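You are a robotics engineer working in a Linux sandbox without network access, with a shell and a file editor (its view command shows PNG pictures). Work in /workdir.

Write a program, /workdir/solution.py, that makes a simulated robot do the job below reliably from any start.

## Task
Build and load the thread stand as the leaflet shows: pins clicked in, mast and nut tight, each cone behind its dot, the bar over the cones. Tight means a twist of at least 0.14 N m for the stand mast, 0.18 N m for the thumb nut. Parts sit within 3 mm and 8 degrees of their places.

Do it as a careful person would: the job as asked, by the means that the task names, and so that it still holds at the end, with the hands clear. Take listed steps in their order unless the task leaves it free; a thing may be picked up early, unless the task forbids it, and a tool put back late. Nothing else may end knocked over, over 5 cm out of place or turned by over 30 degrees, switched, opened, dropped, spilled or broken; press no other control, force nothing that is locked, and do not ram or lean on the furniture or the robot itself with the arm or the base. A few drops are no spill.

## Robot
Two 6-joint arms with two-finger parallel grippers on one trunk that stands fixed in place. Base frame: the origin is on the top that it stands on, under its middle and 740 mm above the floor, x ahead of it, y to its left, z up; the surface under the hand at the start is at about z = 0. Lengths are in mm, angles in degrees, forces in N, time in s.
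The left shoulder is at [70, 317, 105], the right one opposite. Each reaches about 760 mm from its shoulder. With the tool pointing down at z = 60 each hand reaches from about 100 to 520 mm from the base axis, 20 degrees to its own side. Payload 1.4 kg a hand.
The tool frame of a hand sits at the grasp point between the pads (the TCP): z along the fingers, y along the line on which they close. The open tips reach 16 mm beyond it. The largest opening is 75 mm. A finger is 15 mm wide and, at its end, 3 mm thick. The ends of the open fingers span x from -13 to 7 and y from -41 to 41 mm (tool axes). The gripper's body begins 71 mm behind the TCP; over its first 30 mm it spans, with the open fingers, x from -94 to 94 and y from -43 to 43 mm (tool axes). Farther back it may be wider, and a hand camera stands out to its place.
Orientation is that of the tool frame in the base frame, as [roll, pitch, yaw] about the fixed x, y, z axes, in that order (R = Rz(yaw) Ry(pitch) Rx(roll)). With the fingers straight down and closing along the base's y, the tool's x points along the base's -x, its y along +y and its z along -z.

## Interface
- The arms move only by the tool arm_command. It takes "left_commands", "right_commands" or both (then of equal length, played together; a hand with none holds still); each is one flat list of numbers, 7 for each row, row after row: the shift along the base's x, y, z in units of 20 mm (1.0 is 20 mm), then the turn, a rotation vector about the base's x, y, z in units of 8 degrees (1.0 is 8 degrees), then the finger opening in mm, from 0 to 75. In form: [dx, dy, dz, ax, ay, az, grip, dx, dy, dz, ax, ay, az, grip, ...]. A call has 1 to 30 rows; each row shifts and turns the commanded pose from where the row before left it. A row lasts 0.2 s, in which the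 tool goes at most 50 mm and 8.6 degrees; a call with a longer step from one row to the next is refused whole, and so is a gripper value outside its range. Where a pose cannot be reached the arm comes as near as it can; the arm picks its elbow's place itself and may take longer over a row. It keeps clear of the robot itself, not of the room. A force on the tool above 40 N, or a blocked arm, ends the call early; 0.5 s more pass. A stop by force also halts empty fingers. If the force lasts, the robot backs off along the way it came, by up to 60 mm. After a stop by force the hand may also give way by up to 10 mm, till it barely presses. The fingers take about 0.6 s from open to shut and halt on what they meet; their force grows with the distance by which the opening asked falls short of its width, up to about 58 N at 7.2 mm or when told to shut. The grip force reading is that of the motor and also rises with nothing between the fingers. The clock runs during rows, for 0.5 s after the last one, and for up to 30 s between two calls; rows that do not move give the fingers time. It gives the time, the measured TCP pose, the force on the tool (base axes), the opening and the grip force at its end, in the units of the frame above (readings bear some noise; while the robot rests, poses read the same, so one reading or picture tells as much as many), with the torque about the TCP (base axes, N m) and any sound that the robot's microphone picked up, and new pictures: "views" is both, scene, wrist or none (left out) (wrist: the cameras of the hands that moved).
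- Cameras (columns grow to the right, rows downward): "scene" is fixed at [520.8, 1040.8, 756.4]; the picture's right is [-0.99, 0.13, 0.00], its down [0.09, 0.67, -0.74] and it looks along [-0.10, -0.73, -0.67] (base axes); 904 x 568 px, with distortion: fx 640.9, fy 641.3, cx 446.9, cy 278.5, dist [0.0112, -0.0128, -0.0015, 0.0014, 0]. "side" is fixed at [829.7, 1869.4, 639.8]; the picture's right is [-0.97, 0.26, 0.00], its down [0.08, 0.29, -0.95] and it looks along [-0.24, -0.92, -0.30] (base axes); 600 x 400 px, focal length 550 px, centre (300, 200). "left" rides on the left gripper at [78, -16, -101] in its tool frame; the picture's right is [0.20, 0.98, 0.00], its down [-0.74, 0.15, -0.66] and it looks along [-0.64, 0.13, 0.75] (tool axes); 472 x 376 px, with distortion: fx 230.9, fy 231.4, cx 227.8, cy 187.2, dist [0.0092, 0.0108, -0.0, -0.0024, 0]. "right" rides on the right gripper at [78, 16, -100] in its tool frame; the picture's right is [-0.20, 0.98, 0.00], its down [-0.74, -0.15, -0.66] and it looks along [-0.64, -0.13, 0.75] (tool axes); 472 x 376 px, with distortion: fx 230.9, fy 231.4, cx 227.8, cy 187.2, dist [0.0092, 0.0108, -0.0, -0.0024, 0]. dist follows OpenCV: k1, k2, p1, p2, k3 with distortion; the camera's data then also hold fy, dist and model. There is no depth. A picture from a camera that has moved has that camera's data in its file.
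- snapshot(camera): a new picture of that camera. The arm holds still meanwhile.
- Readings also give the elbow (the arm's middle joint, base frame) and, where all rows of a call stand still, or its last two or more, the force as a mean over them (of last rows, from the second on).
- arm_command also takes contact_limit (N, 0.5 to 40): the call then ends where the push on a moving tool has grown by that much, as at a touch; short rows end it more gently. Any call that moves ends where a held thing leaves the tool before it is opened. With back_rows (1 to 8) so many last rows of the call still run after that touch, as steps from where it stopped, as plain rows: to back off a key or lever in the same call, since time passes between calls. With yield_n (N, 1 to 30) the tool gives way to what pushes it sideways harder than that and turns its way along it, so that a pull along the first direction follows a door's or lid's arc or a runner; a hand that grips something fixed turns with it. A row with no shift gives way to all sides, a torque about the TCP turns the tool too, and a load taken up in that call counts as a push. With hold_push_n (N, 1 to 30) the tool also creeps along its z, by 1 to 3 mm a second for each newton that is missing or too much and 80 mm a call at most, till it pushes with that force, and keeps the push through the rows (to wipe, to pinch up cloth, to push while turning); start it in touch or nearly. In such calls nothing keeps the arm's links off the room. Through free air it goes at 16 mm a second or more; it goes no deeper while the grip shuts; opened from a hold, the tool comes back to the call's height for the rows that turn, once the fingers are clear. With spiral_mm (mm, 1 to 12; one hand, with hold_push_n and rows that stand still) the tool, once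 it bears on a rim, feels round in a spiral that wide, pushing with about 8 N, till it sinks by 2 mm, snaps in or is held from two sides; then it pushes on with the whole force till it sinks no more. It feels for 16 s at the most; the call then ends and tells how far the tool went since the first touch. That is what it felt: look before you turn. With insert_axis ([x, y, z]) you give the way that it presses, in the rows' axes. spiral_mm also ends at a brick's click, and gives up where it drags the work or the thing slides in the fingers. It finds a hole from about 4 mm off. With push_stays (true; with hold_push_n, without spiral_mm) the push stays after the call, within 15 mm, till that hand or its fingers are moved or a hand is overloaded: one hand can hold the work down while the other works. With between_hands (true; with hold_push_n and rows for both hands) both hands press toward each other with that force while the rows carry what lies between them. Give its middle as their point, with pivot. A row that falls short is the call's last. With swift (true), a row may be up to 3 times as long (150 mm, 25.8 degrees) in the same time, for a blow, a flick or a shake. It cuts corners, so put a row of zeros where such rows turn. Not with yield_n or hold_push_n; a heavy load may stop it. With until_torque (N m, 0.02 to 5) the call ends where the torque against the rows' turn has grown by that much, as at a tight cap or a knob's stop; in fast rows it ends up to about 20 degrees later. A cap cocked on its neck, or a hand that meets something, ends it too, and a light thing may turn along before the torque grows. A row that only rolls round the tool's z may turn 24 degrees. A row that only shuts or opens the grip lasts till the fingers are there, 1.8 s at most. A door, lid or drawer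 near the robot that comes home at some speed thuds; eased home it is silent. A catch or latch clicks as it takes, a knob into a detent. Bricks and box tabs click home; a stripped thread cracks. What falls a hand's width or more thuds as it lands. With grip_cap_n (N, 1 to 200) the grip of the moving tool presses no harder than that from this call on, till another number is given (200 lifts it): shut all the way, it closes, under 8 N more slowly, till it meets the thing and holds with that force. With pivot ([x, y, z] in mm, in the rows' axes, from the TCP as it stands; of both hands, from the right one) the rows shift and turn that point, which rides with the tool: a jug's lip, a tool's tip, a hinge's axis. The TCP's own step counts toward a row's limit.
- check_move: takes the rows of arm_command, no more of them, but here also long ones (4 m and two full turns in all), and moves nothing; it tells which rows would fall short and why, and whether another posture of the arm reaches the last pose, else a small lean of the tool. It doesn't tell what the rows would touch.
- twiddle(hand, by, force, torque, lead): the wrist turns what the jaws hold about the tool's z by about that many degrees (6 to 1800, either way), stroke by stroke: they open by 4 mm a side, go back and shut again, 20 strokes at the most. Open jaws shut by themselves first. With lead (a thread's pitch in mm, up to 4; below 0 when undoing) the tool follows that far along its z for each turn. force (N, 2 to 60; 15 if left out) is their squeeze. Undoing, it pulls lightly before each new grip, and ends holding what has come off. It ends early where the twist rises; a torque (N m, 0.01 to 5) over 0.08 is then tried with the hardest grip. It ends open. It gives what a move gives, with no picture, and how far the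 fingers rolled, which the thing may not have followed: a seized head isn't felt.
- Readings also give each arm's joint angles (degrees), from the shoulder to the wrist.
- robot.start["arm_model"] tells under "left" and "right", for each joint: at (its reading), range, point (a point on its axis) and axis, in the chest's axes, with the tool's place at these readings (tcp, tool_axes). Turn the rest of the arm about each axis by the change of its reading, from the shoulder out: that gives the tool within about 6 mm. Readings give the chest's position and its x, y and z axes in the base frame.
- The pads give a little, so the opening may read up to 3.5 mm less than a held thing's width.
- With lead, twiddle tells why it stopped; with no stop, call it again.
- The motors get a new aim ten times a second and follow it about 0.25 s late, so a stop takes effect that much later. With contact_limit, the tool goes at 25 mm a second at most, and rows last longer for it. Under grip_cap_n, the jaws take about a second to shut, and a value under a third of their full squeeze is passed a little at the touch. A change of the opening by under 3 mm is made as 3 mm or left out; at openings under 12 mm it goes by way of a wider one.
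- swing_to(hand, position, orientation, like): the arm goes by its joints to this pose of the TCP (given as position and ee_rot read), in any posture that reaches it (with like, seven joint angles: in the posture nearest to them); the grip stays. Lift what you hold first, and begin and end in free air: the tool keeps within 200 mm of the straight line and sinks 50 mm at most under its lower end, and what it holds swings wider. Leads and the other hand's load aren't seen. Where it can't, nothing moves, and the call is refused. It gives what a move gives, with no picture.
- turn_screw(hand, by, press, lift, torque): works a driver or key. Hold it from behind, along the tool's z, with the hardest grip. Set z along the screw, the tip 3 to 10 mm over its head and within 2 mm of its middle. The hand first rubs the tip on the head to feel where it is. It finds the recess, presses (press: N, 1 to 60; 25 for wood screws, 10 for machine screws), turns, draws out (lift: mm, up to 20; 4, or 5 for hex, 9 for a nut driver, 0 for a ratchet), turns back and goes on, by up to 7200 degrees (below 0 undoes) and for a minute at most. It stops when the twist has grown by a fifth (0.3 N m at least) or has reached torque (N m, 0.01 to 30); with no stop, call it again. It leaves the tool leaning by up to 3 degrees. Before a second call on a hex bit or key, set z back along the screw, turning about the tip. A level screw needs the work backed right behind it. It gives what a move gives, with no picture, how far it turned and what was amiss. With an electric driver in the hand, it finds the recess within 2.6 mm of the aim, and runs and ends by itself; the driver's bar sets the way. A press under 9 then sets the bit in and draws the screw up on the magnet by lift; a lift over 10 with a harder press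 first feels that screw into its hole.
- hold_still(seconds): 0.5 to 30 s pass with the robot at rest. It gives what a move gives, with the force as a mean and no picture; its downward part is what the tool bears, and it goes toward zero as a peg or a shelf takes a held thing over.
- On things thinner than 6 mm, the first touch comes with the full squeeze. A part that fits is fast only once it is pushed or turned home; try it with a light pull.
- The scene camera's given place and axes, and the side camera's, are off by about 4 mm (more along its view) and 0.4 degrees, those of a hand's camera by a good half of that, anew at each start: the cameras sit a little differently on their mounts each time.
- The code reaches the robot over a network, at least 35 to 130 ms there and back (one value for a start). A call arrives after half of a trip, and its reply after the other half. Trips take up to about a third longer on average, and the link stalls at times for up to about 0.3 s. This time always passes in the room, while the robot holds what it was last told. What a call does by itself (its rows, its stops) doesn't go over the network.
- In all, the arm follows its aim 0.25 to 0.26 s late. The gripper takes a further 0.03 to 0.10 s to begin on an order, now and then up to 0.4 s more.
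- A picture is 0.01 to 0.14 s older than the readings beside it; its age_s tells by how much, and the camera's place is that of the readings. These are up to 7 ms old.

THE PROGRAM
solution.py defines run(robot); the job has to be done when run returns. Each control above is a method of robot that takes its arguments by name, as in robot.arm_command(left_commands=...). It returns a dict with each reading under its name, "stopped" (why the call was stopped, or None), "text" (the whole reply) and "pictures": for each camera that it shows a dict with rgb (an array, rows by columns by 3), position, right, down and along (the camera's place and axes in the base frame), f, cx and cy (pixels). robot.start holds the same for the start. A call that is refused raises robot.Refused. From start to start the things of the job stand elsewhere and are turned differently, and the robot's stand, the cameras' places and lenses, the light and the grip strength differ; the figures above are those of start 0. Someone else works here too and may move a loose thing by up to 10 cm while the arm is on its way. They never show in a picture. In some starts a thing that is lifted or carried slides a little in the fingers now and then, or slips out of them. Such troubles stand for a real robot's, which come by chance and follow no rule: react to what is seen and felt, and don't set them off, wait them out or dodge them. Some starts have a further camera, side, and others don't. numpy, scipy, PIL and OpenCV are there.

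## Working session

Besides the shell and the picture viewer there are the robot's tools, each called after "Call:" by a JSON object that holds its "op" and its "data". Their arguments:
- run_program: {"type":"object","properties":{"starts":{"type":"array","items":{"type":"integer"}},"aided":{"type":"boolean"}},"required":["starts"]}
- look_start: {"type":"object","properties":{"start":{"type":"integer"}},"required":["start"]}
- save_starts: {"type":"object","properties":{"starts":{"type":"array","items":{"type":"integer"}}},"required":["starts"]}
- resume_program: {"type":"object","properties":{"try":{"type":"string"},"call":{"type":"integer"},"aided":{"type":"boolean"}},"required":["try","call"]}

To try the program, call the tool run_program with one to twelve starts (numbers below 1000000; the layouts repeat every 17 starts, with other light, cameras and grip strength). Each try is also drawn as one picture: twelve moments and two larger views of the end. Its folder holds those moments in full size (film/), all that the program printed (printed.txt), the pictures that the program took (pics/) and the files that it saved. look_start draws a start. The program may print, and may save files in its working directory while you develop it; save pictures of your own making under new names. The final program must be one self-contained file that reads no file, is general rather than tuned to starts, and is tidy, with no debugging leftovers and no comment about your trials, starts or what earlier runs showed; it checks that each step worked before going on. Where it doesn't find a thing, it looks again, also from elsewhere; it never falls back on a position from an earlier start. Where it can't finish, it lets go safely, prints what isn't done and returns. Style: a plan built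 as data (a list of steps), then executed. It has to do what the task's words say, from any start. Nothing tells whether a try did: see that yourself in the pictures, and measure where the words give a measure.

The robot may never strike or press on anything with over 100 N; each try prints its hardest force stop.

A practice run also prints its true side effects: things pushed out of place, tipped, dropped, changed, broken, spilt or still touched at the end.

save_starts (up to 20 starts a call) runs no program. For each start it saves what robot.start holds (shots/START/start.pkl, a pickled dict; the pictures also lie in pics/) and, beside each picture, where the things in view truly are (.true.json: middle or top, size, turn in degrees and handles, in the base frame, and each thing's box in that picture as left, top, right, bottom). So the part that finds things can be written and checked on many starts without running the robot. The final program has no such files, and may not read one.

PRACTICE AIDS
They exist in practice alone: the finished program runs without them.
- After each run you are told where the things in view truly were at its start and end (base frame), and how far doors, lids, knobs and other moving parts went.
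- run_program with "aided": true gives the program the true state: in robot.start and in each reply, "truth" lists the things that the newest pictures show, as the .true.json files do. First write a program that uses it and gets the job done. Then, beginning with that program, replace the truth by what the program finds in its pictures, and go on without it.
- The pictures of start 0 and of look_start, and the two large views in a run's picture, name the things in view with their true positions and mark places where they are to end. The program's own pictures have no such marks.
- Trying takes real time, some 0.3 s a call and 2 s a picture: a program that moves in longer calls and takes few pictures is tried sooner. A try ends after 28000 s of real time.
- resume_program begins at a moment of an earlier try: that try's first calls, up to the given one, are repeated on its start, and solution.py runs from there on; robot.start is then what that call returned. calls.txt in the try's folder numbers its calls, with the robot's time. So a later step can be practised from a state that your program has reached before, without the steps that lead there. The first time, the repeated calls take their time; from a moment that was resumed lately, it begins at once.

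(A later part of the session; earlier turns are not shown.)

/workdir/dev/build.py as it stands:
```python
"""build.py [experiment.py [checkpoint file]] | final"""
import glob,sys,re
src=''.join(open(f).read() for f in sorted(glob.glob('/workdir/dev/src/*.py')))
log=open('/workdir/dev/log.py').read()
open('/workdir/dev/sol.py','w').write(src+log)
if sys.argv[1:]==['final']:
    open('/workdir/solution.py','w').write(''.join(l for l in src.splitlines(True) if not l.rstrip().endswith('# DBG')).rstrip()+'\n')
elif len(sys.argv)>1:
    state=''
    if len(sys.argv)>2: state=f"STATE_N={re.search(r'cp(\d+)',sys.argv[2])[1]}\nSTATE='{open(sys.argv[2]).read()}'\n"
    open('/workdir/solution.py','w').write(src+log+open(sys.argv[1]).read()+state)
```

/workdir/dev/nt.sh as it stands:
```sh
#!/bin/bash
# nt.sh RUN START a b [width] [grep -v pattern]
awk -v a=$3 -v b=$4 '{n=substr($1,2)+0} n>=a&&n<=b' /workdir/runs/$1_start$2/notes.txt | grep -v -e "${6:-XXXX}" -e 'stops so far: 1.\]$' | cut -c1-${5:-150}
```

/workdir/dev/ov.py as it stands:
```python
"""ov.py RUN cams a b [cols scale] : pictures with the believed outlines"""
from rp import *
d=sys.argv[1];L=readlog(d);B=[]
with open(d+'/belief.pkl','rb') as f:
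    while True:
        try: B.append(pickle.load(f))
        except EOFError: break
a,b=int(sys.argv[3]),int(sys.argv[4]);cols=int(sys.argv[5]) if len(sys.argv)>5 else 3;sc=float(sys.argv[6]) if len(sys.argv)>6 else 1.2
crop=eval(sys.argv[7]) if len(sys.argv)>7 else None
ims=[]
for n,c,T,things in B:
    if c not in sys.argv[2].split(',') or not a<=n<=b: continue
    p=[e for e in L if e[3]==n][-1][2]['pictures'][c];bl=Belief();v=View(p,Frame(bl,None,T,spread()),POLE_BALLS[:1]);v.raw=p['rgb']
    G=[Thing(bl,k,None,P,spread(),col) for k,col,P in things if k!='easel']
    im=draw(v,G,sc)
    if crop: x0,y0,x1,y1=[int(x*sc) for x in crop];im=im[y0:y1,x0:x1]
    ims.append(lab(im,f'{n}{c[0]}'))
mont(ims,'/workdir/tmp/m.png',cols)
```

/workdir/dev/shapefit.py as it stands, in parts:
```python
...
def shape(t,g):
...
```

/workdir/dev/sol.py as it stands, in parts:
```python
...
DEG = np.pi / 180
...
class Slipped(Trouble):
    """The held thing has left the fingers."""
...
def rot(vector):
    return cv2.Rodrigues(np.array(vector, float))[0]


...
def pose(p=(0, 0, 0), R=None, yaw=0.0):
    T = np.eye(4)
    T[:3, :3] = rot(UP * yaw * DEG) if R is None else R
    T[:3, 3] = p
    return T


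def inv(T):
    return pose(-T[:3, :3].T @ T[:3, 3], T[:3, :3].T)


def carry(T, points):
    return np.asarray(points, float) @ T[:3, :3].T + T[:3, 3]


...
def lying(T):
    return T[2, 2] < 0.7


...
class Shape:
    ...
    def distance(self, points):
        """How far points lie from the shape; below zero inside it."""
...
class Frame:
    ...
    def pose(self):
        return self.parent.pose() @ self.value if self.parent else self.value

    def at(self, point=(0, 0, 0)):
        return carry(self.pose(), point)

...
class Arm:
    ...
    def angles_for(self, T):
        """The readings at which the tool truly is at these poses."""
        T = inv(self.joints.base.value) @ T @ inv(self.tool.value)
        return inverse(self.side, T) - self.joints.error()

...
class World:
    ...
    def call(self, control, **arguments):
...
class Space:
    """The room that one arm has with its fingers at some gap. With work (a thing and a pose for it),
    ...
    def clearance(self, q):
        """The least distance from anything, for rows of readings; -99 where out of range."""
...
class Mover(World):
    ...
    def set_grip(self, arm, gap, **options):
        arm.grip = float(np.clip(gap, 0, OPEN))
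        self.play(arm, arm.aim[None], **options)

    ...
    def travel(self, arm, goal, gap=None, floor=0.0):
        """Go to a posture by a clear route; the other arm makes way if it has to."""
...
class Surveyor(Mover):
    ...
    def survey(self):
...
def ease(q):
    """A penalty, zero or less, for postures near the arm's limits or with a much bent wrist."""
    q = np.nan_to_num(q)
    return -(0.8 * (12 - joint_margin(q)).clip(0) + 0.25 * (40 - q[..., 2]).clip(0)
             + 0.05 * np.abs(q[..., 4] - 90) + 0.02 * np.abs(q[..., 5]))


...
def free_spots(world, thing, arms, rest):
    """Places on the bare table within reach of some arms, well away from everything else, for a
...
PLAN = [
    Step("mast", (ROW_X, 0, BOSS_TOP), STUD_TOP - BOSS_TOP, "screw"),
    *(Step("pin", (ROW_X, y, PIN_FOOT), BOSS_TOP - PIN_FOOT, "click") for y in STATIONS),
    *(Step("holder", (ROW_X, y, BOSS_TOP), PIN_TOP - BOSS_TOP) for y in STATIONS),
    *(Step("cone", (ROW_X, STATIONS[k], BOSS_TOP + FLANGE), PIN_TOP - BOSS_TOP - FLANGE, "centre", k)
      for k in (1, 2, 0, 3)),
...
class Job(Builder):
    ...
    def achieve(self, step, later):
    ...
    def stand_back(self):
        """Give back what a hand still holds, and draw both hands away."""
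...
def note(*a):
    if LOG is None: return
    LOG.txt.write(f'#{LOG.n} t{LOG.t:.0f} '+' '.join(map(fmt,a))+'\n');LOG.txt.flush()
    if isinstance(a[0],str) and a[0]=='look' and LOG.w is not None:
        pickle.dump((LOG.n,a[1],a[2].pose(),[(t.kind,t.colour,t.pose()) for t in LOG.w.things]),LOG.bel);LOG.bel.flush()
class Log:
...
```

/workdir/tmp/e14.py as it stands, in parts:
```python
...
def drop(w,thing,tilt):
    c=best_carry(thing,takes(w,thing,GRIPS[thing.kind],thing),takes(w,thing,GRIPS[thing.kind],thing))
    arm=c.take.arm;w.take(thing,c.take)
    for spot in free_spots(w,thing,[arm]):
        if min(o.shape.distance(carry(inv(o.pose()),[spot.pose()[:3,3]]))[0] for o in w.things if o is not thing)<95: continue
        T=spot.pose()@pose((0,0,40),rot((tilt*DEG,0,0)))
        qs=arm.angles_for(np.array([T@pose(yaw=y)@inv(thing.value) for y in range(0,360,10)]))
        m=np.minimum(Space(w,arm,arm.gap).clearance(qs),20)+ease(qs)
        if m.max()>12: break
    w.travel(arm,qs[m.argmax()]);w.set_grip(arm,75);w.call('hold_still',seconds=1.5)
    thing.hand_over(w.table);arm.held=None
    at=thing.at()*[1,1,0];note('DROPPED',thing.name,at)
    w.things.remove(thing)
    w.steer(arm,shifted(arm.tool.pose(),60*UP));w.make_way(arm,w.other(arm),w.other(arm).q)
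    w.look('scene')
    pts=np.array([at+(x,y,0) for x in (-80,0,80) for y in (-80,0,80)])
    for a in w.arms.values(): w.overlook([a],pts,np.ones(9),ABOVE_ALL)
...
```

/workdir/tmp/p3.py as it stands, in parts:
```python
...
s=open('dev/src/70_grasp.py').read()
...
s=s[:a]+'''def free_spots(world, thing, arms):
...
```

```bash
cd /workdir && cat > tmp/e15.py <<'EOF'
import traceback
class Done(Exception): pass
class DJob(Job):
    def take(s,thing,reach):
        if thing.kind=='cone' and thing in s.dropped and not lying(thing.pose()): raise Done()
        super().take(thing,reach)
        if thing in s.dropped or (thing.kind!='cone' and any(t.kind==thing.kind for t in s.dropped)): return
        s.dropped.append(thing);arm=reach.arm;best=(-99,None)
        for spot in itertools.islice(free_spots(s,thing,[arm],pose()),150):
            room=min(o.shape.distance(carry(inv(o.pose()),[spot.pose()[:3,3]]))[0] for o in s.things if o is not thing)
            T=spot.pose()@pose((0,0,25),rot((32*DEG,0,0)))
            qs=arm.angles_for(np.array([T@pose(yaw=y)@inv(thing.value) for y in range(0,360,20)]))
            m=np.minimum(Space(s,arm,arm.gap).clearance(qs),20)+ease(qs)
            if m.max()>12: best=max(best,(min(room,110)+s.rng.uniform(0,10),qs[m.argmax()]),key=lambda e:e[0])
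        s.travel(arm,best[1]);s.set_grip(arm,75);s.call('hold_still',seconds=1);s.set_grip(arm,0)
        note('DROPPED',thing.name,thing.at());arm.refuge=None
        raise Slipped(thing)
def run(robot):
    r=Log(robot);w=r.w=DJob(r);w.dropped=[]
    try:
        w.survey()
        for step in [PLAN[9],PLAN[10],PLAN[0],PLAN[1]]:
            try: w.achieve(step,[]);note('RESULT done',step)
            except Done: note('RESULT righted',step)
            except Trouble as t:
                note('RESULT failed',step,t);w.stand_back();w.lost=None
        w.stand_back()
    except Exception as e:
        note('FAIL',traceback.format_exc());print('FAIL',repr(e))
EOF
python3 dev/build.py tmp/e15.py; cat tmp/a.txt | tail -12
```

```text
1 [ 268. -244.] -72: r115/4> l60/4> l35/4 9s
1 [ 339. -287.] -76: B! r30/3 r35/4 r20/6 r60/5> r20/6> l35/3 11s
1 [ 320. -337.] -161: r-80/3> l70/4> l35/4 9s
1 [ 407. -295.] -125: B! r30/3 r35/4 r20/6 r60/3> l35/3 9s
8 [ 369. -210.] -128: r-80/4> l70/4> l30/3 9s
8 [ 430. -338.] 42: B! r30/3 r50/3 r20/6 B! FAILED 9s
8 [ 388. -255.] -136: B! r30/3 r50/3 r20/6 r-80/3> r60/3> l30/3 14s
```

Call:
{"op": "run_program", "data": {"starts": [0,8,14,16]}}

```text
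start 0: the program ran to its end; ended at 536 s after 310 calls; force stops 0; side effects: none; picture: runs/023_start0/film.png
truly, at the start (base frame, mm): cone holder middle [445.0, 404.0, 20.0], turned -130.0 degrees; overlock cone middle [318.0, -1.0, 54.0], turned -139.0 degrees; cone holder middle [398.0, 628.0, 20.0], turned -33.0 degrees; overlock cone middle [222.0, 66.0, 54.0], turned -161.0 degrees; cone holder middle [634.0, 375.0, 20.0], turned -45.0 degrees; overlock cone middle [260.0, -102.0, 54.0], turned -154.0 degrees; cone holder middle [609.0, 518.0, 20.0], turned 154.0 degrees; overlock cone middle [128.0, 20.0, 54.0], turned -123.0 degrees; guide bar middle [126.0, 183.0, 5.0], turned -129.0 degrees; pin cushion middle [752.0, 439.0, 17.0], turned 7.0 degrees; spool pin middle [414.0, 479.0, 51.0], turned -143.0 degrees; spool pin middle [376.0, 450.0, 51.0], turned -143.0 degrees; spool pin middle [338.0, 421.0, 51.0], turned -143.0 degrees; spool pin middle [299.0, 392.0, 51.0], turned -143.0 degrees; stand mast middle [255.0, 358.0, 103.0], turned -143.0 degrees; thumb nut middle [347.0, 316.0, 9.0], turned -27.0 degrees
truly, at the end (base frame, mm): cone holder middle [445.0, 404.0, 20.0], turned -130.0 degrees; overlock cone middle [318.0, -1.0, 54.0], turned -139.0 degrees; cone holder middle [398.0, 628.0, 20.0], turned -33.0 degrees; overlock cone middle [208.0, -154.0, 24.0], turned 154.0 degrees; cone holder middle [634.0, 375.0, 20.0], turned -45.0 degrees; overlock cone middle [328.0, -77.0, 24.0], turned 71.0 degrees; cone holder middle [609.0, 518.0, 20.0], turned 154.0 degrees; overlock cone middle [128.0, 20.0, 54.0], turned -123.0 degrees; guide bar middle [126.0, 183.0, 5.0], turned -129.0 degrees; pin cushion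 middle [752.0, 439.0, 17.0], turned 7.0 degrees; spool pin middle [546.0, 281.0, 57.0], turned 135.0 degrees; spool pin middle [375.0, 450.0, 51.0], turned -143.0 degrees; spool pin middle [337.0, 421.0, 51.0], turned -143.0 degrees; spool pin middle [299.0, 392.0, 51.0], turned -143.0 degrees; stand mast middle [451.0, 185.0, 123.0], turned 7.0 degrees; thumb nut middle [347.0, 316.0, 9.0], turned -27.0 degrees

start 8: the program ran to its end; ended at 629 s after 386 calls; force stops 0; side effects: cone block tipped; picture: runs/023_start8/film.png
truly, at the start (base frame, mm): cone holder middle [274.0, 147.0, 20.0], turned 1.0 degrees; overlock cone middle [452.0, -244.0, 54.0], turned -85.0 degrees; cone holder middle [413.0, 436.0, 20.0], turned -77.0 degrees; overlock cone middle [345.0, -233.0, 54.0], turned -91.0 degrees; cone holder middle [591.0, 161.0, 20.0], turned -176.0 degrees; overlock cone middle [480.0, -376.0, 54.0], turned -92.0 degrees; cone holder middle [334.0, 328.0, 20.0], turned -54.0 degrees; overlock cone middle [347.0, -360.0, 54.0], turned -67.0 degrees; guide bar middle [252.0, -241.0, 5.0], turned 92.0 degrees; pin cushion middle [440.0, 278.0, 17.0], turned 134.0 degrees; spool pin middle [187.0, 140.0, 51.0], turned -100.0 degrees; spool pin middle [179.0, 93.0, 51.0], turned -100.0 degrees; spool pin middle [171.0, 46.0, 51.0], turned -100.0 degrees; spool pin middle [163.0, -2.0, 51.0], turned -100.0 degrees; stand mast middle [153.0, -57.0, 103.0], turned -100.0 degrees; thumb nut middle [304.0, -27.0, 9.0], turned -80.0 degrees
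truly, at the end (base frame, mm): cone holder middle [276.0, 147.0, 20.0], turned 1.0 degrees; overlock cone middle [452.0, -244.0, 54.0], turned -85.0 degrees; cone holder middle [413.0, 436.0, 20.0], turned -77.0 degrees; overlock cone middle [238.0, 197.0, 23.0], turned 175.0 degrees; cone holder middle [591.0, 161.0, 20.0], turned -176.0 degrees; overlock cone middle [467.0, -398.0, 54.0], turned -90.0 degrees; cone holder middle [334.0, 328.0, 20.0], turned -54.0 degrees; overlock cone middle [347.0, -360.0, 54.0], turned -67.0 degrees; guide bar middle [252.0, -241.0, 5.0], turned 92.0 degrees; pin cushion middle [440.0, 278.0, 17.0], turned 134.0 degrees; spool pin middle [484.0, 9.0, 43.0], turned 93.0 degrees; spool pin middle [479.0, 58.0, 43.0], turned 100.0 degrees; spool pin middle [439.0, 112.0, 22.0], turned -83.0 degrees; spool pin middle [438.0, 135.0, 57.0], turned -175.0 degrees; stand mast middle [438.0, 0.0, 123.0], turned -18.0 degrees; thumb nut middle [304.0, -27.0, 9.0], turned -80.0 degrees

start 14: the program ran to its end; ended at 538 s after 273 calls; force stops 0; side effects: none; picture: runs/023_start14/film.png
truly, at the start (base frame, mm): cone holder middle [197.0, -9.0, 20.0], turned -150.0 degrees; overlock cone middle [464.0, -462.0, 54.0], turned -102.0 degrees; cone holder middle [125.0, 165.0, 20.0], turned 40.0 degrees; overlock cone middle [368.0, -452.0, 54.0], turned 109.0 degrees; cone holder middle [437.0, 69.0, 20.0], turned 134.0 degrees; overlock cone middle [438.0, -565.0, 54.0], turned -86.0 degrees; cone holder middle [609.0, 137.0, 20.0], turned 179.0 degrees; overlock cone middle [349.0, -549.0, 54.0], turned -107.0 degrees; guide bar middle [205.0, -416.0, 5.0], turned -83.0 degrees; pin cushion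 middle [303.0, 217.0, 17.0], turned 23.0 degrees; spool pin middle [310.0, 104.0, 51.0], turned -91.0 degrees; spool pin middle [309.0, 56.0, 51.0], turned -91.0 degrees; spool pin middle [309.0, 8.0, 51.0], turned -91.0 degrees; spool pin middle [308.0, -40.0, 51.0], turned -91.0 degrees; stand mast middle [307.0, -96.0, 103.0], turned -91.0 degrees; thumb nut middle [303.0, -249.0, 9.0], turned -70.0 degrees
truly, at the end (base frame, mm): cone holder middle [197.0, -9.0, 20.0], turned -150.0 degrees; overlock cone middle [464.0, -462.0, 54.0], turned -102.0 degrees; cone holder middle [125.0, 165.0, 20.0], turned 40.0 degrees; overlock cone middle [264.0, -175.0, 23.0], turned 77.0 degrees; cone holder middle [437.0, 69.0, 20.0], turned 134.0 degrees; overlock cone middle [500.0, -46.0, 35.0], turned -54.0 degrees; cone holder middle [609.0, 137.0, 20.0], turned 179.0 degrees; overlock cone middle [349.0, -549.0, 54.0], turned -107.0 degrees; guide bar middle [205.0, -416.0, 5.0], turned -83.0 degrees; pin cushion middle [303.0, 217.0, 17.0], turned 23.0 degrees; spool pin middle [438.0, -65.0, 57.0], turned 137.0 degrees; spool pin middle [309.0, 56.0, 51.0], turned -90.0 degrees; spool pin middle [308.0, 8.0, 51.0], turned -91.0 degrees; spool pin middle [307.0, -40.0, 51.0], turned -91.0 degrees; stand mast middle [335.0, 90.0, 19.0], turned -76.0 degrees; thumb nut middle [303.0, -249.0, 9.0], turned -70.0 degrees

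start 16: the program ran to its end; ended at 859 s after 566 calls; force stops 0; side effects: none; picture: runs/023_start16/film.png
truly, at the start (base frame, mm): cone holder middle [182.0, -38.0, 20.0], turned 74.0 degrees; overlock cone middle [487.0, -329.0, 54.0], turned -97.0 degrees; cone holder middle [514.0, 216.0, 20.0], turned -62.0 degrees; overlock cone middle [346.0, -339.0, 54.0], turned -95.0 degrees; cone holder middle [429.0, 157.0, 20.0], turned 97.0 degrees; overlock cone middle [497.0, -437.0, 54.0], turned -104.0 degrees; cone holder middle [298.0, 340.0, 20.0], turned 119.0 degrees; overlock cone middle [357.0, -463.0, 54.0], turned 176.0 degrees; guide bar middle [226.0, -300.0, 5.0], turned -69.0 degrees; pin cushion middle [629.0, 287.0, 17.0], turned -122.0 degrees; spool pin middle [263.0, 216.0, 51.0], turned -88.0 degrees; spool pin middle [265.0, 168.0, 51.0], turned -88.0 degrees; spool pin middle [266.0, 120.0, 51.0], turned -88.0 degrees; spool pin middle [268.0, 72.0, 51.0], turned -88.0 degrees; stand mast middle [270.0, 16.0, 103.0], turned -88.0 degrees; thumb nut middle [322.0, -45.0, 9.0], turned -93.0 degrees
truly, at the end (base frame, mm): cone holder middle [182.0, -38.0, 20.0], turned 74.0 degrees; overlock cone middle [487.0, -329.0, 54.0], turned -97.0 degrees; cone holder middle [514.0, 216.0, 20.0], turned -62.0 degrees; overlock cone middle [318.0, -427.0, 24.0], turned 152.0 degrees; cone holder middle [429.0, 157.0, 20.0], turned 97.0 degrees; overlock cone middle [313.0, -86.0, 24.0], turned -36.0 degrees; cone holder middle [298.0, 340.0, 20.0], turned 119.0 degrees; overlock cone middle [357.0, -463.0, 54.0], turned 177.0 degrees; guide bar middle [226.0, -300.0, 5.0], turned -69.0 degrees; pin cushion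 middle [629.0, 287.0, 17.0], turned -122.0 degrees; spool pin middle [263.0, 216.0, 51.0], turned -88.0 degrees; spool pin middle [265.0, 168.0, 51.0], turned -88.0 degrees; spool pin middle [266.0, 120.0, 51.0], turned -88.0 degrees; spool pin middle [436.0, 31.0, 57.0], turned -169.0 degrees; stand mast middle [438.0, -100.0, 123.0], turned -126.0 degrees; thumb nut middle [307.0, -28.0, 9.0], turned -89.0 degrees
```

```bash
cd /workdir && for s in 0 8 14 16; do echo "== $s"; grep -e DROPPED -e TROUBLE -e FOUND -e RESULT -e CARRY -e ANEW -e FAIL -e REVIEW -e closed runs/023_start$s/notes.txt | grep -v "closed mast 2[34]" | cut -c1-125 | awk '{k=$3 $4 $5 $6 $7; if(k!=p) print; p=k}' | head -42; done
```

```text
== 0
#8 t21 CARRY green cone 6.17 left 20 300 30 P[494.87 225.62 33.67][0.02 0.01 -44.92]
#16 t33 closed green cone 44.20 P[-0.41 0.71 81.40][81.24 140.42 -14.00]
#23 t53 DROPPED green cone [193.95 -240.23 28.11]
#23 t53 TROUBLE the green cone has slipped out of the fingers
#27 t55 FOUND green cone 0 P[202.94 -214.46 28.20][-50.94 84.10 47.08]
#28 t55 TROUBLE no arm can bring the cone to its place
#42 t85 RESULT failed the cone at 58 mm along the row no arm can bring the cone to its place
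#45 t94 CARRY red cone 6.25 left 20 290 20 P[412.10 141.70 33.63][0.04 0.03 -45.12]
#48 t102 TROUBLE the red cone is not where it was
#52 t103 FOUND red cone 0 P[266.61 -92.08 0.05][0.00 -0.00 0.04]
#53 t103 CARRY red cone 6.24 left 20 300 20 P[412.75 141.37 33.62][0.05 0.03 -45.25]
#60 t115 closed red cone 44.20 P[0.78 0.93 81.62][80.52 140.60 -14.00]
#66 t128 DROPPED red cone [355.64 -189.14 21.88]
#66 t128 TROUBLE the red cone has slipped out of the fingers
#69 t130 REVIEW green cone 44 0.11 [203.13 -213.25 28.24] [182.77 -204.23 28.20]
#70 t130 FOUND red cone 0 P[312.85 -36.39 28.20][50.66 84.21 -46.83]
#71 t130 CARRY red cone 2.76 right 70 0 220 P[286.54 217.24 0.00][0.00 -0.00 -156.10]
#74 t146 TROUBLE the red cone is not where it was
#78 t148 FOUND red cone 0 P[376.60 -101.66 28.25][-116.58 28.67 107.78]
#79 t148 TROUBLE no arm can bring the cone to its place
#91 t170 RESULT failed the cone at -58 mm along the row no arm can bring the cone to its place
#96 t181 CARRY mast 4.28 left 25 70 30 P[452.31 182.23 29.60][0.09 0.05 -45.12]
#109 t202 DROPPED mast [222.95 60.75 19.90]
#109 t202 TROUBLE the mast has slipped out of the fingers
#113 t204 FOUND mast 0 P[249.47 55.33 8.00][-58.94 73.12 60.93]
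#114 t204 CARRY mast 3.00 left 55 0 30 P[451.88 183.29 29.59][0.09 0.05 -45.06]
#135 t236 ANEW mast 2.93 P[17.95 -0.01 34.12][0.02 -0.27 -0.00]
#227 t430 RESULT done the mast at 0 mm along the row
#228 t430 CARRY pin 4.31 left 15 80 40 P[547.65 278.04 16.05][0.09 0.05 -45.16]
#235 t439 closed pin 10.60 P[-0.02 -0.42 60.46][-107.89 128.27 14.17]
#241 t452 DROPPED pin [198.69 95.56 25.23]
#241 t452 TROUBLE the pin has slipped out of the fingers
#244 t452 FOUND pin 0 P[207.36 76.52 5.99][52.37 78.51 -52.37]
#245 t452 CARRY pin 1.51 left 115 0 0 P[219.35 147.12 6.00][-29.39 86.47 29.39]
#252 t463 closed pin 10.40 P[-11.03 -0.38 59.88][-0.19 65.22 -0.31]
#263 t476 CARRY pin 3.48 left 60 0 40 P[547.64 278.73 16.04][0.08 0.05 -45.07]
#270 t484 closed pin 11.00 P[-11.43 0.28 60.87][0.04 120.15 0.21]
#286 t508 ANEW pin 4.51 P[17.98 135.14 16.50][-0.11 -0.07 0.00]
#293 t515 closed pin 10.40 P[0.78 -0.02 59.14][-43.20 119.10 22.53]
#306 t529 RESULT done the pin at 135 mm along the row
== 8
#8 t17 CARRY green cone 4.35 right 35 10 40 P[439.92 57.40 33.65][0.01 0.01 -0.07]
#16 t28 closed green cone 44.50 P[-0.67 0.38 81.00][-12.18 144.99 4.28]
#22 t45 DROPPED green cone [203.22 266.48 18.67]
#22 t45 TROUBLE the green cone has slipped out of the fingers
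#26 t48 FOUND green cone 0 P[241.83 250.67 28.20][73.76 71.81 -68.18]
#27 t48 TROUBLE no arm can bring the cone to its place
#42 t82 RESULT failed the cone at 58 mm along the row no arm can bring the cone to its place
#45 t93 CARRY red cone 5.61 right 25 350 30 P[441.06 -59.44 33.66][0.01 0.01 -0.22]
#52 t102 closed red cone 44.80 P[-1.10 -0.13 81.15][13.67 154.68 -3.43]
#58 t113 DROPPED red cone [471.96 -400.56 27.68]
#58 t113 TROUBLE the red cone has slipped out of the fingers
#77 t160 TROUBLE the red cone is nowhere to be found
#81 t162 FOUND red cone 0 P[468.10 -400.88 -0.00][-0.00 0.00 0.01]
#82 t162 CARRY red cone 5.59 right 25 350 30 P[441.19 -60.23 33.63][0.02 0.02 -0.32]
#82 t162 RESULT righted the cone at -58 mm along the row
#83 t162 CARRY mast 4.40 left 25 290 320 P[441.49 -2.27 29.65][0.02 0.02 -0.33]
#98 t196 DROPPED mast [205.35 379.59 25.79]
#98 t196 TROUBLE the mast has slipped out of the fingers
#102 t198 FOUND mast 0 P[254.10 474.92 8.00][-96.45 43.75 99.70]
#103 t198 CARRY mast 4.42 left 55 0 320 P[441.56 -1.96 29.65][0.02 0.02 -0.30]
#126 t230 ANEW mast 3.04 P[17.99 -0.01 34.18][0.08 -0.06 0.00]
#245 t430 RESULT done the mast at 0 mm along the row
#246 t430 CARRY pin 4.20 left 15 300 340 P[437.95 136.08 15.95][0.01 0.04 0.19]
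#253 t440 closed pin 10.60 P[-0.01 -0.25 58.93][83.20 144.17 -10.77]
#259 t452 DROPPED pin [561.11 359.37 25.94]
#259 t452 TROUBLE the pin has slipped out of the fingers
#263 t455 FOUND pin 0 P[544.33 359.75 5.99][-124.18 6.54 124.18]
#264 t455 CARRY pin 3.00 left -80 180 180 P[197.78 -223.57 6.00][-80.32 61.41 80.32]
#271 t464 closed pin 10.30 P[-10.91 -0.96 60.62][137.72 -0.02 115.78]
#283 t479 CARRY pin 3.90 right 60 0 50 P[438.41 136.67 15.96][0.01 0.04 0.11]
#291 t494 closed pin 13.70 P[-13.63 -0.23 60.27][-0.30 120.07 -0.47]
#308 t518 ANEW pin 4.47 P[18.01 135.09 20.87][0.00 0.00 0.00]
#313 t524 TROUBLE the pin is not where it was
#316 t526 REVIEW rack 116 0.16 [169.92 42.74 -0.04] [169.92 42.74 -0.04]
#316 t526 REVIEW nut 18 0.17 [304.05 -25.54 -0.00] [304.05 -25.54 -0.00]
#323 t537 FOUND pin 3 P[174.90 -148.26 6.00][58.73 75.41 -58.73]
#324 t537 REVIEW rack 116 0.07 [170.13 42.80 -0.05] [170.13 42.80 -0.05]
#324 t537 CARRY pin 2.69 right 60 0 50 P[438.04 136.59 15.95][0.01 0.04 0.06]
#327 t553 TROUBLE the pin is not where it was
#330 t555 REVIEW rack 26 0.23 [170.18 42.92 -0.05] [170.18 42.92 -0.05]
#331 t555 FOUND pin 0 P[196.98 -224.33 6.00][-80.45 61.31 80.45]
#332 t555 REVIEW rack 26 0.35 [170.15 42.96 -0.05] [170.15 42.96 -0.05]
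== 14
#8 t19 CARRY green cone 6.09 right 20 330 20 P[439.57 -138.97 33.67][-0.01 0.01 -0.05]
#17 t33 closed green cone 44.80 P[0.28 -0.05 79.40][41.11 155.44 -7.91]
#23 t47 DROPPED green cone [184.62 -161.31 23.55]
#23 t47 TROUBLE the green cone has slipped out of the fingers
#27 t49 FOUND green cone 0 P[212.47 -164.16 28.20][7.19 94.30 -6.64]
#28 t49 CARRY green cone 4.27 right 70 0 60 P[460.23 171.14 0.00][-0.00 -0.00 -11.79]
#36 t65 closed green cone 42.40 P[1.26 -0.09 83.30][-0.04 109.84 -0.10]
#39 t73 TROUBLE there is no clear way for the right arm
#77 t221 RESULT failed the cone at 58 mm along the row there is no clear way for the right arm
#92 t249 CARRY red cone 6.12 right 20 320 10 P[438.76 -257.30 33.73][-0.00 0.02 -0.15]
#99 t259 closed red cone 44.20 P[-2.10 -0.80 79.98][55.46 151.39 -10.33]
#107 t286 DROPPED red cone [571.78 -23.43 20.64]
#107 t286 TROUBLE the red cone has slipped out of the fingers
#125 t325 TROUBLE the red cone is nowhere to be found
#135 t341 FOUND red cone 3 P[559.22 -42.98 28.20][-131.36 1.87 121.43]
#136 t341 REVIEW red cone 42 0.31 [558.58 -42.28 28.22] [558.58 -42.28 28.22]
#136 t341 TROUBLE no arm can bring the cone to its place
#139 t350 REVIEW red cone 42 0.36 [558.20 -41.96 28.23] [558.20 -41.96 28.23]
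#139 t350 TROUBLE no arm can bring the cone to its place
#145 t364 REVIEW red cone 42 0.36 [557.80 -41.69 28.25] [557.80 -41.69 28.25]
#145 t364 TROUBLE no arm can bring the cone to its place
#151 t377 RESULT failed the cone at -58 mm along the row no arm can bring the cone to its place
#158 t389 CARRY mast 4.21 right 25 40 10 P[438.82 -198.87 29.71][-0.01 0.03 -0.15]
#171 t410 DROPPED mast [405.01 176.13 20.75]
#171 t410 TROUBLE the mast has slipped out of the fingers
#177 t417 FOUND mast 1 P[424.50 119.17 8.00][116.43 16.70 -120.35]
#178 t417 TROUBLE no arm can bring the mast to its place
#196 t433 RESULT failed the mast at 0 mm along the row no arm can bring the mast to its place
#201 t440 CARRY pin 4.09 right 15 60 30 P[439.31 -63.72 15.96][-0.02 0.02 -0.15]
#209 t453 closed pin 10.60 P[0.29 1.04 57.89][-83.66 144.56 11.49]
#215 t466 DROPPED pin [289.96 -346.16 27.14]
#215 t466 TROUBLE the pin has slipped out of the fingers
#219 t469 FOUND pin 0 P[304.32 -348.28 5.99][82.87 59.36 -82.87]
#220 t469 CARRY pin 2.92 right 60 0 30 P[439.12 -63.31 15.95][-0.02 0.02 -0.15]
#227 t479 closed pin 10.80 P[-11.94 -1.03 59.28][0.09 120.23 0.05]
#248 t509 ANEW pin 4.45 P[17.98 135.06 16.84][0.08 0.02 0.00]
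#255 t516 closed pin 10.60 P[0.30 -1.37 60.04][-32.48 121.67 16.77]
#269 t531 RESULT done the pin at 135 mm along the row
== 16
#8 t15 CARRY green cone 5.51 right 25 350 30 P[439.69 -41.39 33.64][-0.01 0.01 0.36]
#16 t27 closed green cone 45.10 P[-0.44 -0.81 81.00][13.55 154.44 -3.10]
#22 t41 DROPPED green cone [349.87 -355.94 26.26]
#22 t41 TROUBLE the green cone has slipped out of the fingers
#26 t43 FOUND green cone 0 P[343.41 -378.26 28.20][90.71 58.65 -83.85]
#27 t43 TROUBLE no arm can bring the cone to its place
#30 t52 REVIEW nut 18 0.00 [323.29 -46.24 -0.01] [323.29 -46.24 -0.01]
#30 t52 TROUBLE no arm can bring the cone to its place
#43 t83 RESULT failed the cone at 58 mm along the row no arm can bring the cone to its place
#46 t92 CARRY red cone 6.22 right 20 340 20 P[439.83 -158.35 33.67][-0.02 0.01 0.20]
#53 t101 closed red cone 45.30 P[-0.35 -0.28 80.18][27.72 157.70 -5.04]
#59 t119 DROPPED red cone [271.01 -154.69 26.64]
#59 t119 TROUBLE the red cone has slipped out of the fingers
#62 t120 FOUND red cone 0 P[278.35 -128.30 28.20][-41.26 87.75 38.14]
#63 t120 TROUBLE no arm can bring the cone to its place
#75 t151 RESULT failed the cone at -58 mm along the row no arm can bring the cone to its place
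#78 t160 CARRY mast 4.30 right 25 50 30 P[439.45 -100.66 29.63][-0.02 0.02 0.17]
#91 t181 DROPPED mast [288.00 -212.66 21.21]
#91 t181 TROUBLE the mast has slipped out of the fingers
#95 t184 FOUND mast 0 P[284.05 -209.22 8.00][-82.46 57.16 85.24]
#96 t184 CARRY mast 4.24 right 100 0 0 P[239.60 -134.04 8.00][52.47 76.35 -54.24]
#115 t211 CARRY mast 2.60 right 65 0 30 P[439.44 -100.35 29.65][-0.01 0.01 0.23]
#137 t243 ANEW mast 2.95 P[18.02 0.08 34.17][-0.27 0.11 0.00]
#214 t401 RESULT done the mast at 0 mm along the row
#215 t401 CARRY pin 4.19 left 15 310 330 P[438.51 34.41 15.92][-0.00 0.02 0.24]
#223 t414 closed pin 10.50 P[-0.50 0.03 58.78][70.57 150.61 -9.13]
#229 t424 DROPPED pin [473.29 358.81 22.50]
#229 t424 TROUBLE the pin has slipped out of the fingers
#233 t426 FOUND pin 0 P[393.32 308.81 6.01][-21.55 88.11 21.56]
#234 t426 CARRY pin 3.84 left 100 0 0 P[365.94 214.40 6.00][74.73 65.60 -74.73]
#241 t436 closed pin 10.60 P[-12.03 2.19 60.39][-0.65 79.82 0.39]
#253 t450 CARRY pin 2.51 left 65 0 320 P[438.06 35.29 15.91][-0.01 0.02 0.33]
#260 t456 closed pin 10.90 P[-12.33 0.37 60.18][0.47 115.11 0.57]
#275 t476 ANEW pin 4.46 P[17.95 135.02 16.30][0.15 -0.05 -0.00]
#283 t488 closed pin 10.70 P[-0.46 0.72 60.49][-43.47 118.60 22.82]
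#293 t498 TROUBLE the right arm fell short (stopped in row 2 (right hand): the arm was blocked; the commanded pose is now the
#418 t678 TROUBLE the pin did not find its way in
#442 t708 TROUBLE the right arm fell short (stopped in row 2 (right hand): the arm was blocked; the commanded pose is now the
#548 t836 RESULT failed the pin at 135 mm along the row the right arm fell short (stopped in row 2 (right hand): the arm was 
```

```bash
cd /workdir && cat tmp/a.txt | tail -9; python3 dev/ov.py runs/023_start0 scene 27 28 3 0.7; cp tmp/m.png tmp/m1.png; python3 dev/ov.py runs/023_start0 scene 79 79 3 0.7; cp tmp/m.png tmp/m2.png;  python3 dev/ov.py runs/023_start8 scene 27 27 3 0.7; cp tmp/m.png tmp/m3.png; python3 dev/ov.py runs/023_start16 scene 27 27 3 0.7; cp tmp/m.png tmp/m4.png; python3 dev/ov.py runs/023_start16 scene 63 63 3 0.7; cp tmp/m.png tmp/m5.png; python3 dev/ov.py runs/023_start14 scene 136 136 3 0.7; python3 - <<'EOF'
import cv2,numpy as np
I=[cv2.imread(f'/workdir/tmp/m{k}.png')[:397,:632] for k in ('1','2','3','4','5','')]
cv2.imwrite('/workdir/tmp/m.png',np.vstack([np.hstack(I[:3]),np.hstack(I[3:])]))
EOF
```

```text
8 [ 370. -256.] -169: r-80/3> l70/4> l30/3 9s
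0 [246.   3.] 105: r115/4> l65/4> l50/-1 6s
0 [202. -23.] 59: r115/-4> r70/4> l55/-2 6s
0 [135. 118.] -28: r100/5> r60/6> l50/-2 11s
0 [266. 158.] 88: l70/3> r30/5> l20/1 11s
11 [ 309. -517.] 64: r85/4> r65/5> l45/3 11s
11 [ 221. -266.] -86: r100/-13> r70/0> l45/2 10s
11 [ 431. -593.] 56: B! r35/2 r20/6 r20/6 r100/4> r65/4> l45/3 17s
11 [ 312. -637.] 96: B! r35/2 r20/6 r20/6 B! FAILED 16s
```

View /workdir/tmp/m.png

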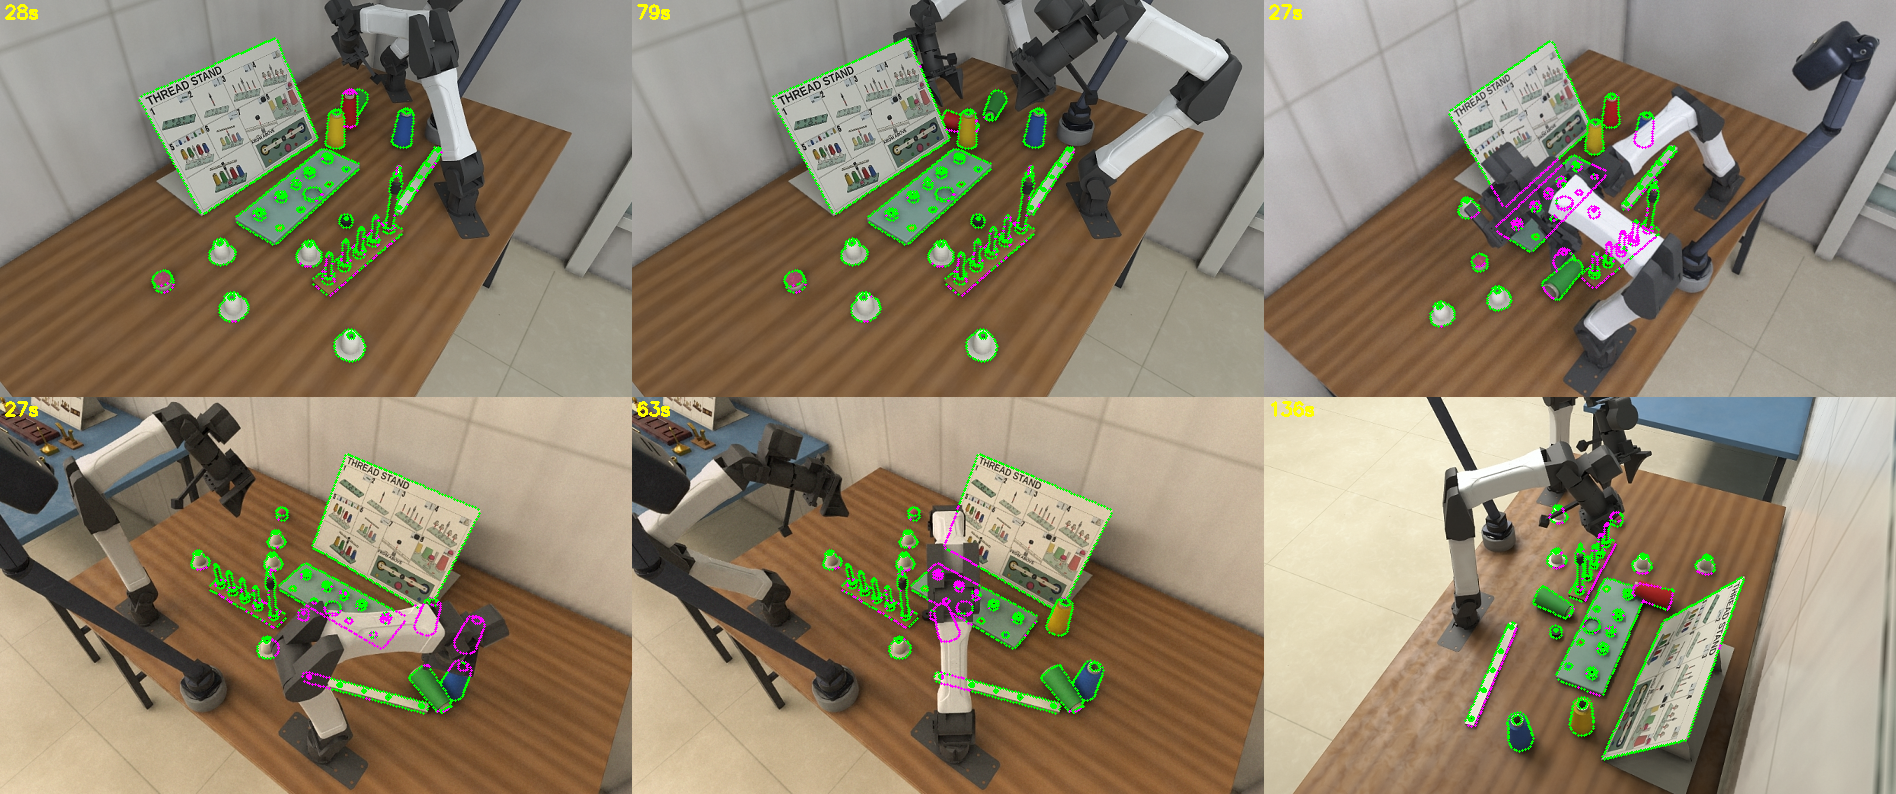

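```bash
cd /workdir && dev/nt.sh 023 8 283 318 170 settle; echo; dev/nt.sh 023 16 276 305 170 settle
```

```text
#283 t479 look scene pla333/0.9 lea163/1.0 rac59/0.7 mas84/0.9 pin15/0.9 pin32/0.6 hol42/1.0 hol43/1.0 hol34/1.0 con52/1.0 con53/0.9 con51/0.9 con41/1.0 nut26/1.0 cus37/0
#283 t479 CARRY pin 3.90 right 60 0 50 P[438.41 136.67 15.96][0.01 0.04 0.11]
#286 t490 look right pla49/0.9 pin64/0.7 bar111/1.0 nut32/0.8
#288 t492 look right pin69/0.9 bar121/1.0 nut37/0.9
#290 t493 look right pin75/0.8 bar123/1.0 nut38/0.8
#291 t494 closed pin 13.70 P[-13.63 -0.23 60.27][-0.30 120.07 -0.47]
#293 t495 look right pla33/1.0 pin47/0.3 bar138/1.0 nut36/0.8
#293 t495 inhand P[-14.03 -0.14 60.08][-0.13 119.99 -0.24] 13.70 47/0.34
#295 t502 look right pla244/0.9 lea68/0.5 pin47/0.1 hol48/0.6 hol34/0.6 cus52/0.8 hol57/0.6
#295 t502 inhand P[-13.85 -0.14 60.29][-0.16 120.04 -0.25] 13.70 47/0.11
#297 t504 look right pla227/0.9 lea75/0.7 pin41/0.2 hol49/0.6 hol34/0.6 cus51/0.9 hol59/0.6
#297 t504 inhand P[-13.83 -0.14 60.21][-0.15 120.06 -0.26] 13.70 41/0.22
#303 t513 look right pla205/0.9 lea77/0.8 pin37/0.1 hol49/0.6 hol24/0.4 cus52/0.8 hol59/0.7
#303 t513 inhand P[-13.79 -0.14 60.21][-0.16 120.06 -0.26] 13.70 37/0.14
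#303 t513 probe pin (0, 0) [-1.36 1.16 -0.60] [-0.72 1.21 -1.57] [-2.84 -0.89 -3.94] -1.40
#304 t514 lower [0.00 1.13 4.73] [-0.40 0.30 -1.80]
#306 t516   REPLY arm_command None ['heard: thud, thud']
#308 t518 look right lea70/0.9 mas48/1.0 pin49/0.2 hol38/0.5 cus32/0.8 hol55/0.1
#308 t518 ANEW pin 4.47 P[18.01 135.09 20.87][0.00 0.00 0.00]
#310 t521 look right lea67/0.9 pin33/0.5 hol36/0.8 cus13/1.0 hol55/0.1
#313 t524 look right pla103/0.7 lea77/0.8 pin62/0.4 hol48/0.4 cus51/0.8 hol60/0.2
#313 t524 TROUBLE the pin is not where it was
#316 t526 look scene pla143/0.9 lea109/0.3 rac116/0.2 mas22/0.9 pin13/0.2 hol42/1.0 hol43/1.0 hol34/1.0 con19/0.9 con53/0.9 con17/0.8 con29/1.0 bar132/0.9 nut18/0.2 cus37
#316 t526 REVIEW rack 116 0.16 [169.92 42.74 -0.04] [169.92 42.74 -0.04]
#316 t526 REVIEW nut 18 0.17 [304.05 -25.54 -0.00] [304.05 -25.54 -0.00]
#317 t526 look right lea67/0.9 hol40/0.8 cus19/0.9 hol58/0.1

#278 t484 look right lea70/1.0 pin50/0.8 hol54/0.8 hol32/0.9 cus38/1.0
#280 t486 look right pla135/0.8 lea58/1.0 pin59/0.9 hol51/0.7 hol58/0.8 cus37/0.9
#282 t487 look right pla180/0.9 lea51/1.0 pin61/0.9 hol51/0.5 hol74/0.7 cus36/0.9
#283 t488 closed pin 10.70 P[-0.46 0.72 60.49][-43.47 118.60 22.82]
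#284 t489 lower [0.43 -0.60 -0.08] [-2.20 -1.30 0.70]
#285 t490 click [-0.40 0.40 4.20] [0.12 -1.06 -0.88]
#286 t491 click [-2.00 -1.00 7.20] [-0.96 -1.12 -1.81]
#287 t492 click [-0.70 0.10 10.10] [-1.31 -1.45 -2.93]
#288 t493 click [-1.00 0.50 12.90] [-2.25 -2.10 -4.63]
#289 t494 click [-0.60 -2.00 14.20] [-3.31 -2.06 -6.42]
#290 t495 click [-1.90 -0.60 17.80] [-4.46 -2.04 -8.43]
#291 t496 click [-2.00 -1.10 18.90] [-6.49 -3.90 -14.62]
#292 t497 click [0.30 2.20 21.90] [-7.66 -4.17 -16.15]
#293 t498   REPLY arm_command stopped in row 2 (right hand): the arm was blocked; the commanded pose is now the measured one ['stopped in row 2 (right hand): the arm was 
#293 t498 TROUBLE the right arm fell short (stopped in row 2 (right hand): the arm was blocked; the commanded pose is now the measured one)
#298 t508 look left pla276/0.9 lea106/0.8 mas90/0.8 hol41/1.0 con40/0.9 cus35/0.8
#299 t508 look right lea75/1.0 pin44/0.8 con33/0.9
#299 t508 inhand P[-0.25 -0.23 57.66][-43.63 118.89 22.51] 10.50 44/0.80
#301 t514 look right pla181/0.8 lea64/1.0 pin44/0.8 hol55/0.7 hol62/0.8 cus36/0.9
#301 t514 inhand P[-0.39 -0.26 57.58][-43.75 119.21 22.41] 10.50 44/0.84
#303 t515 look right pla163/0.8 lea72/1.0 pin45/0.8 hol51/0.7 hol68/0.8 cus37/0.9
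#303 t515 inhand P[-0.32 -0.19 57.71][-43.79 119.33 22.38] 10.50 45/0.80
```

```bash
cd /workdir && python3 dev/ov.py runs/023_start8 left,right 283 314 4 0.9
```

```text
(no output)
```

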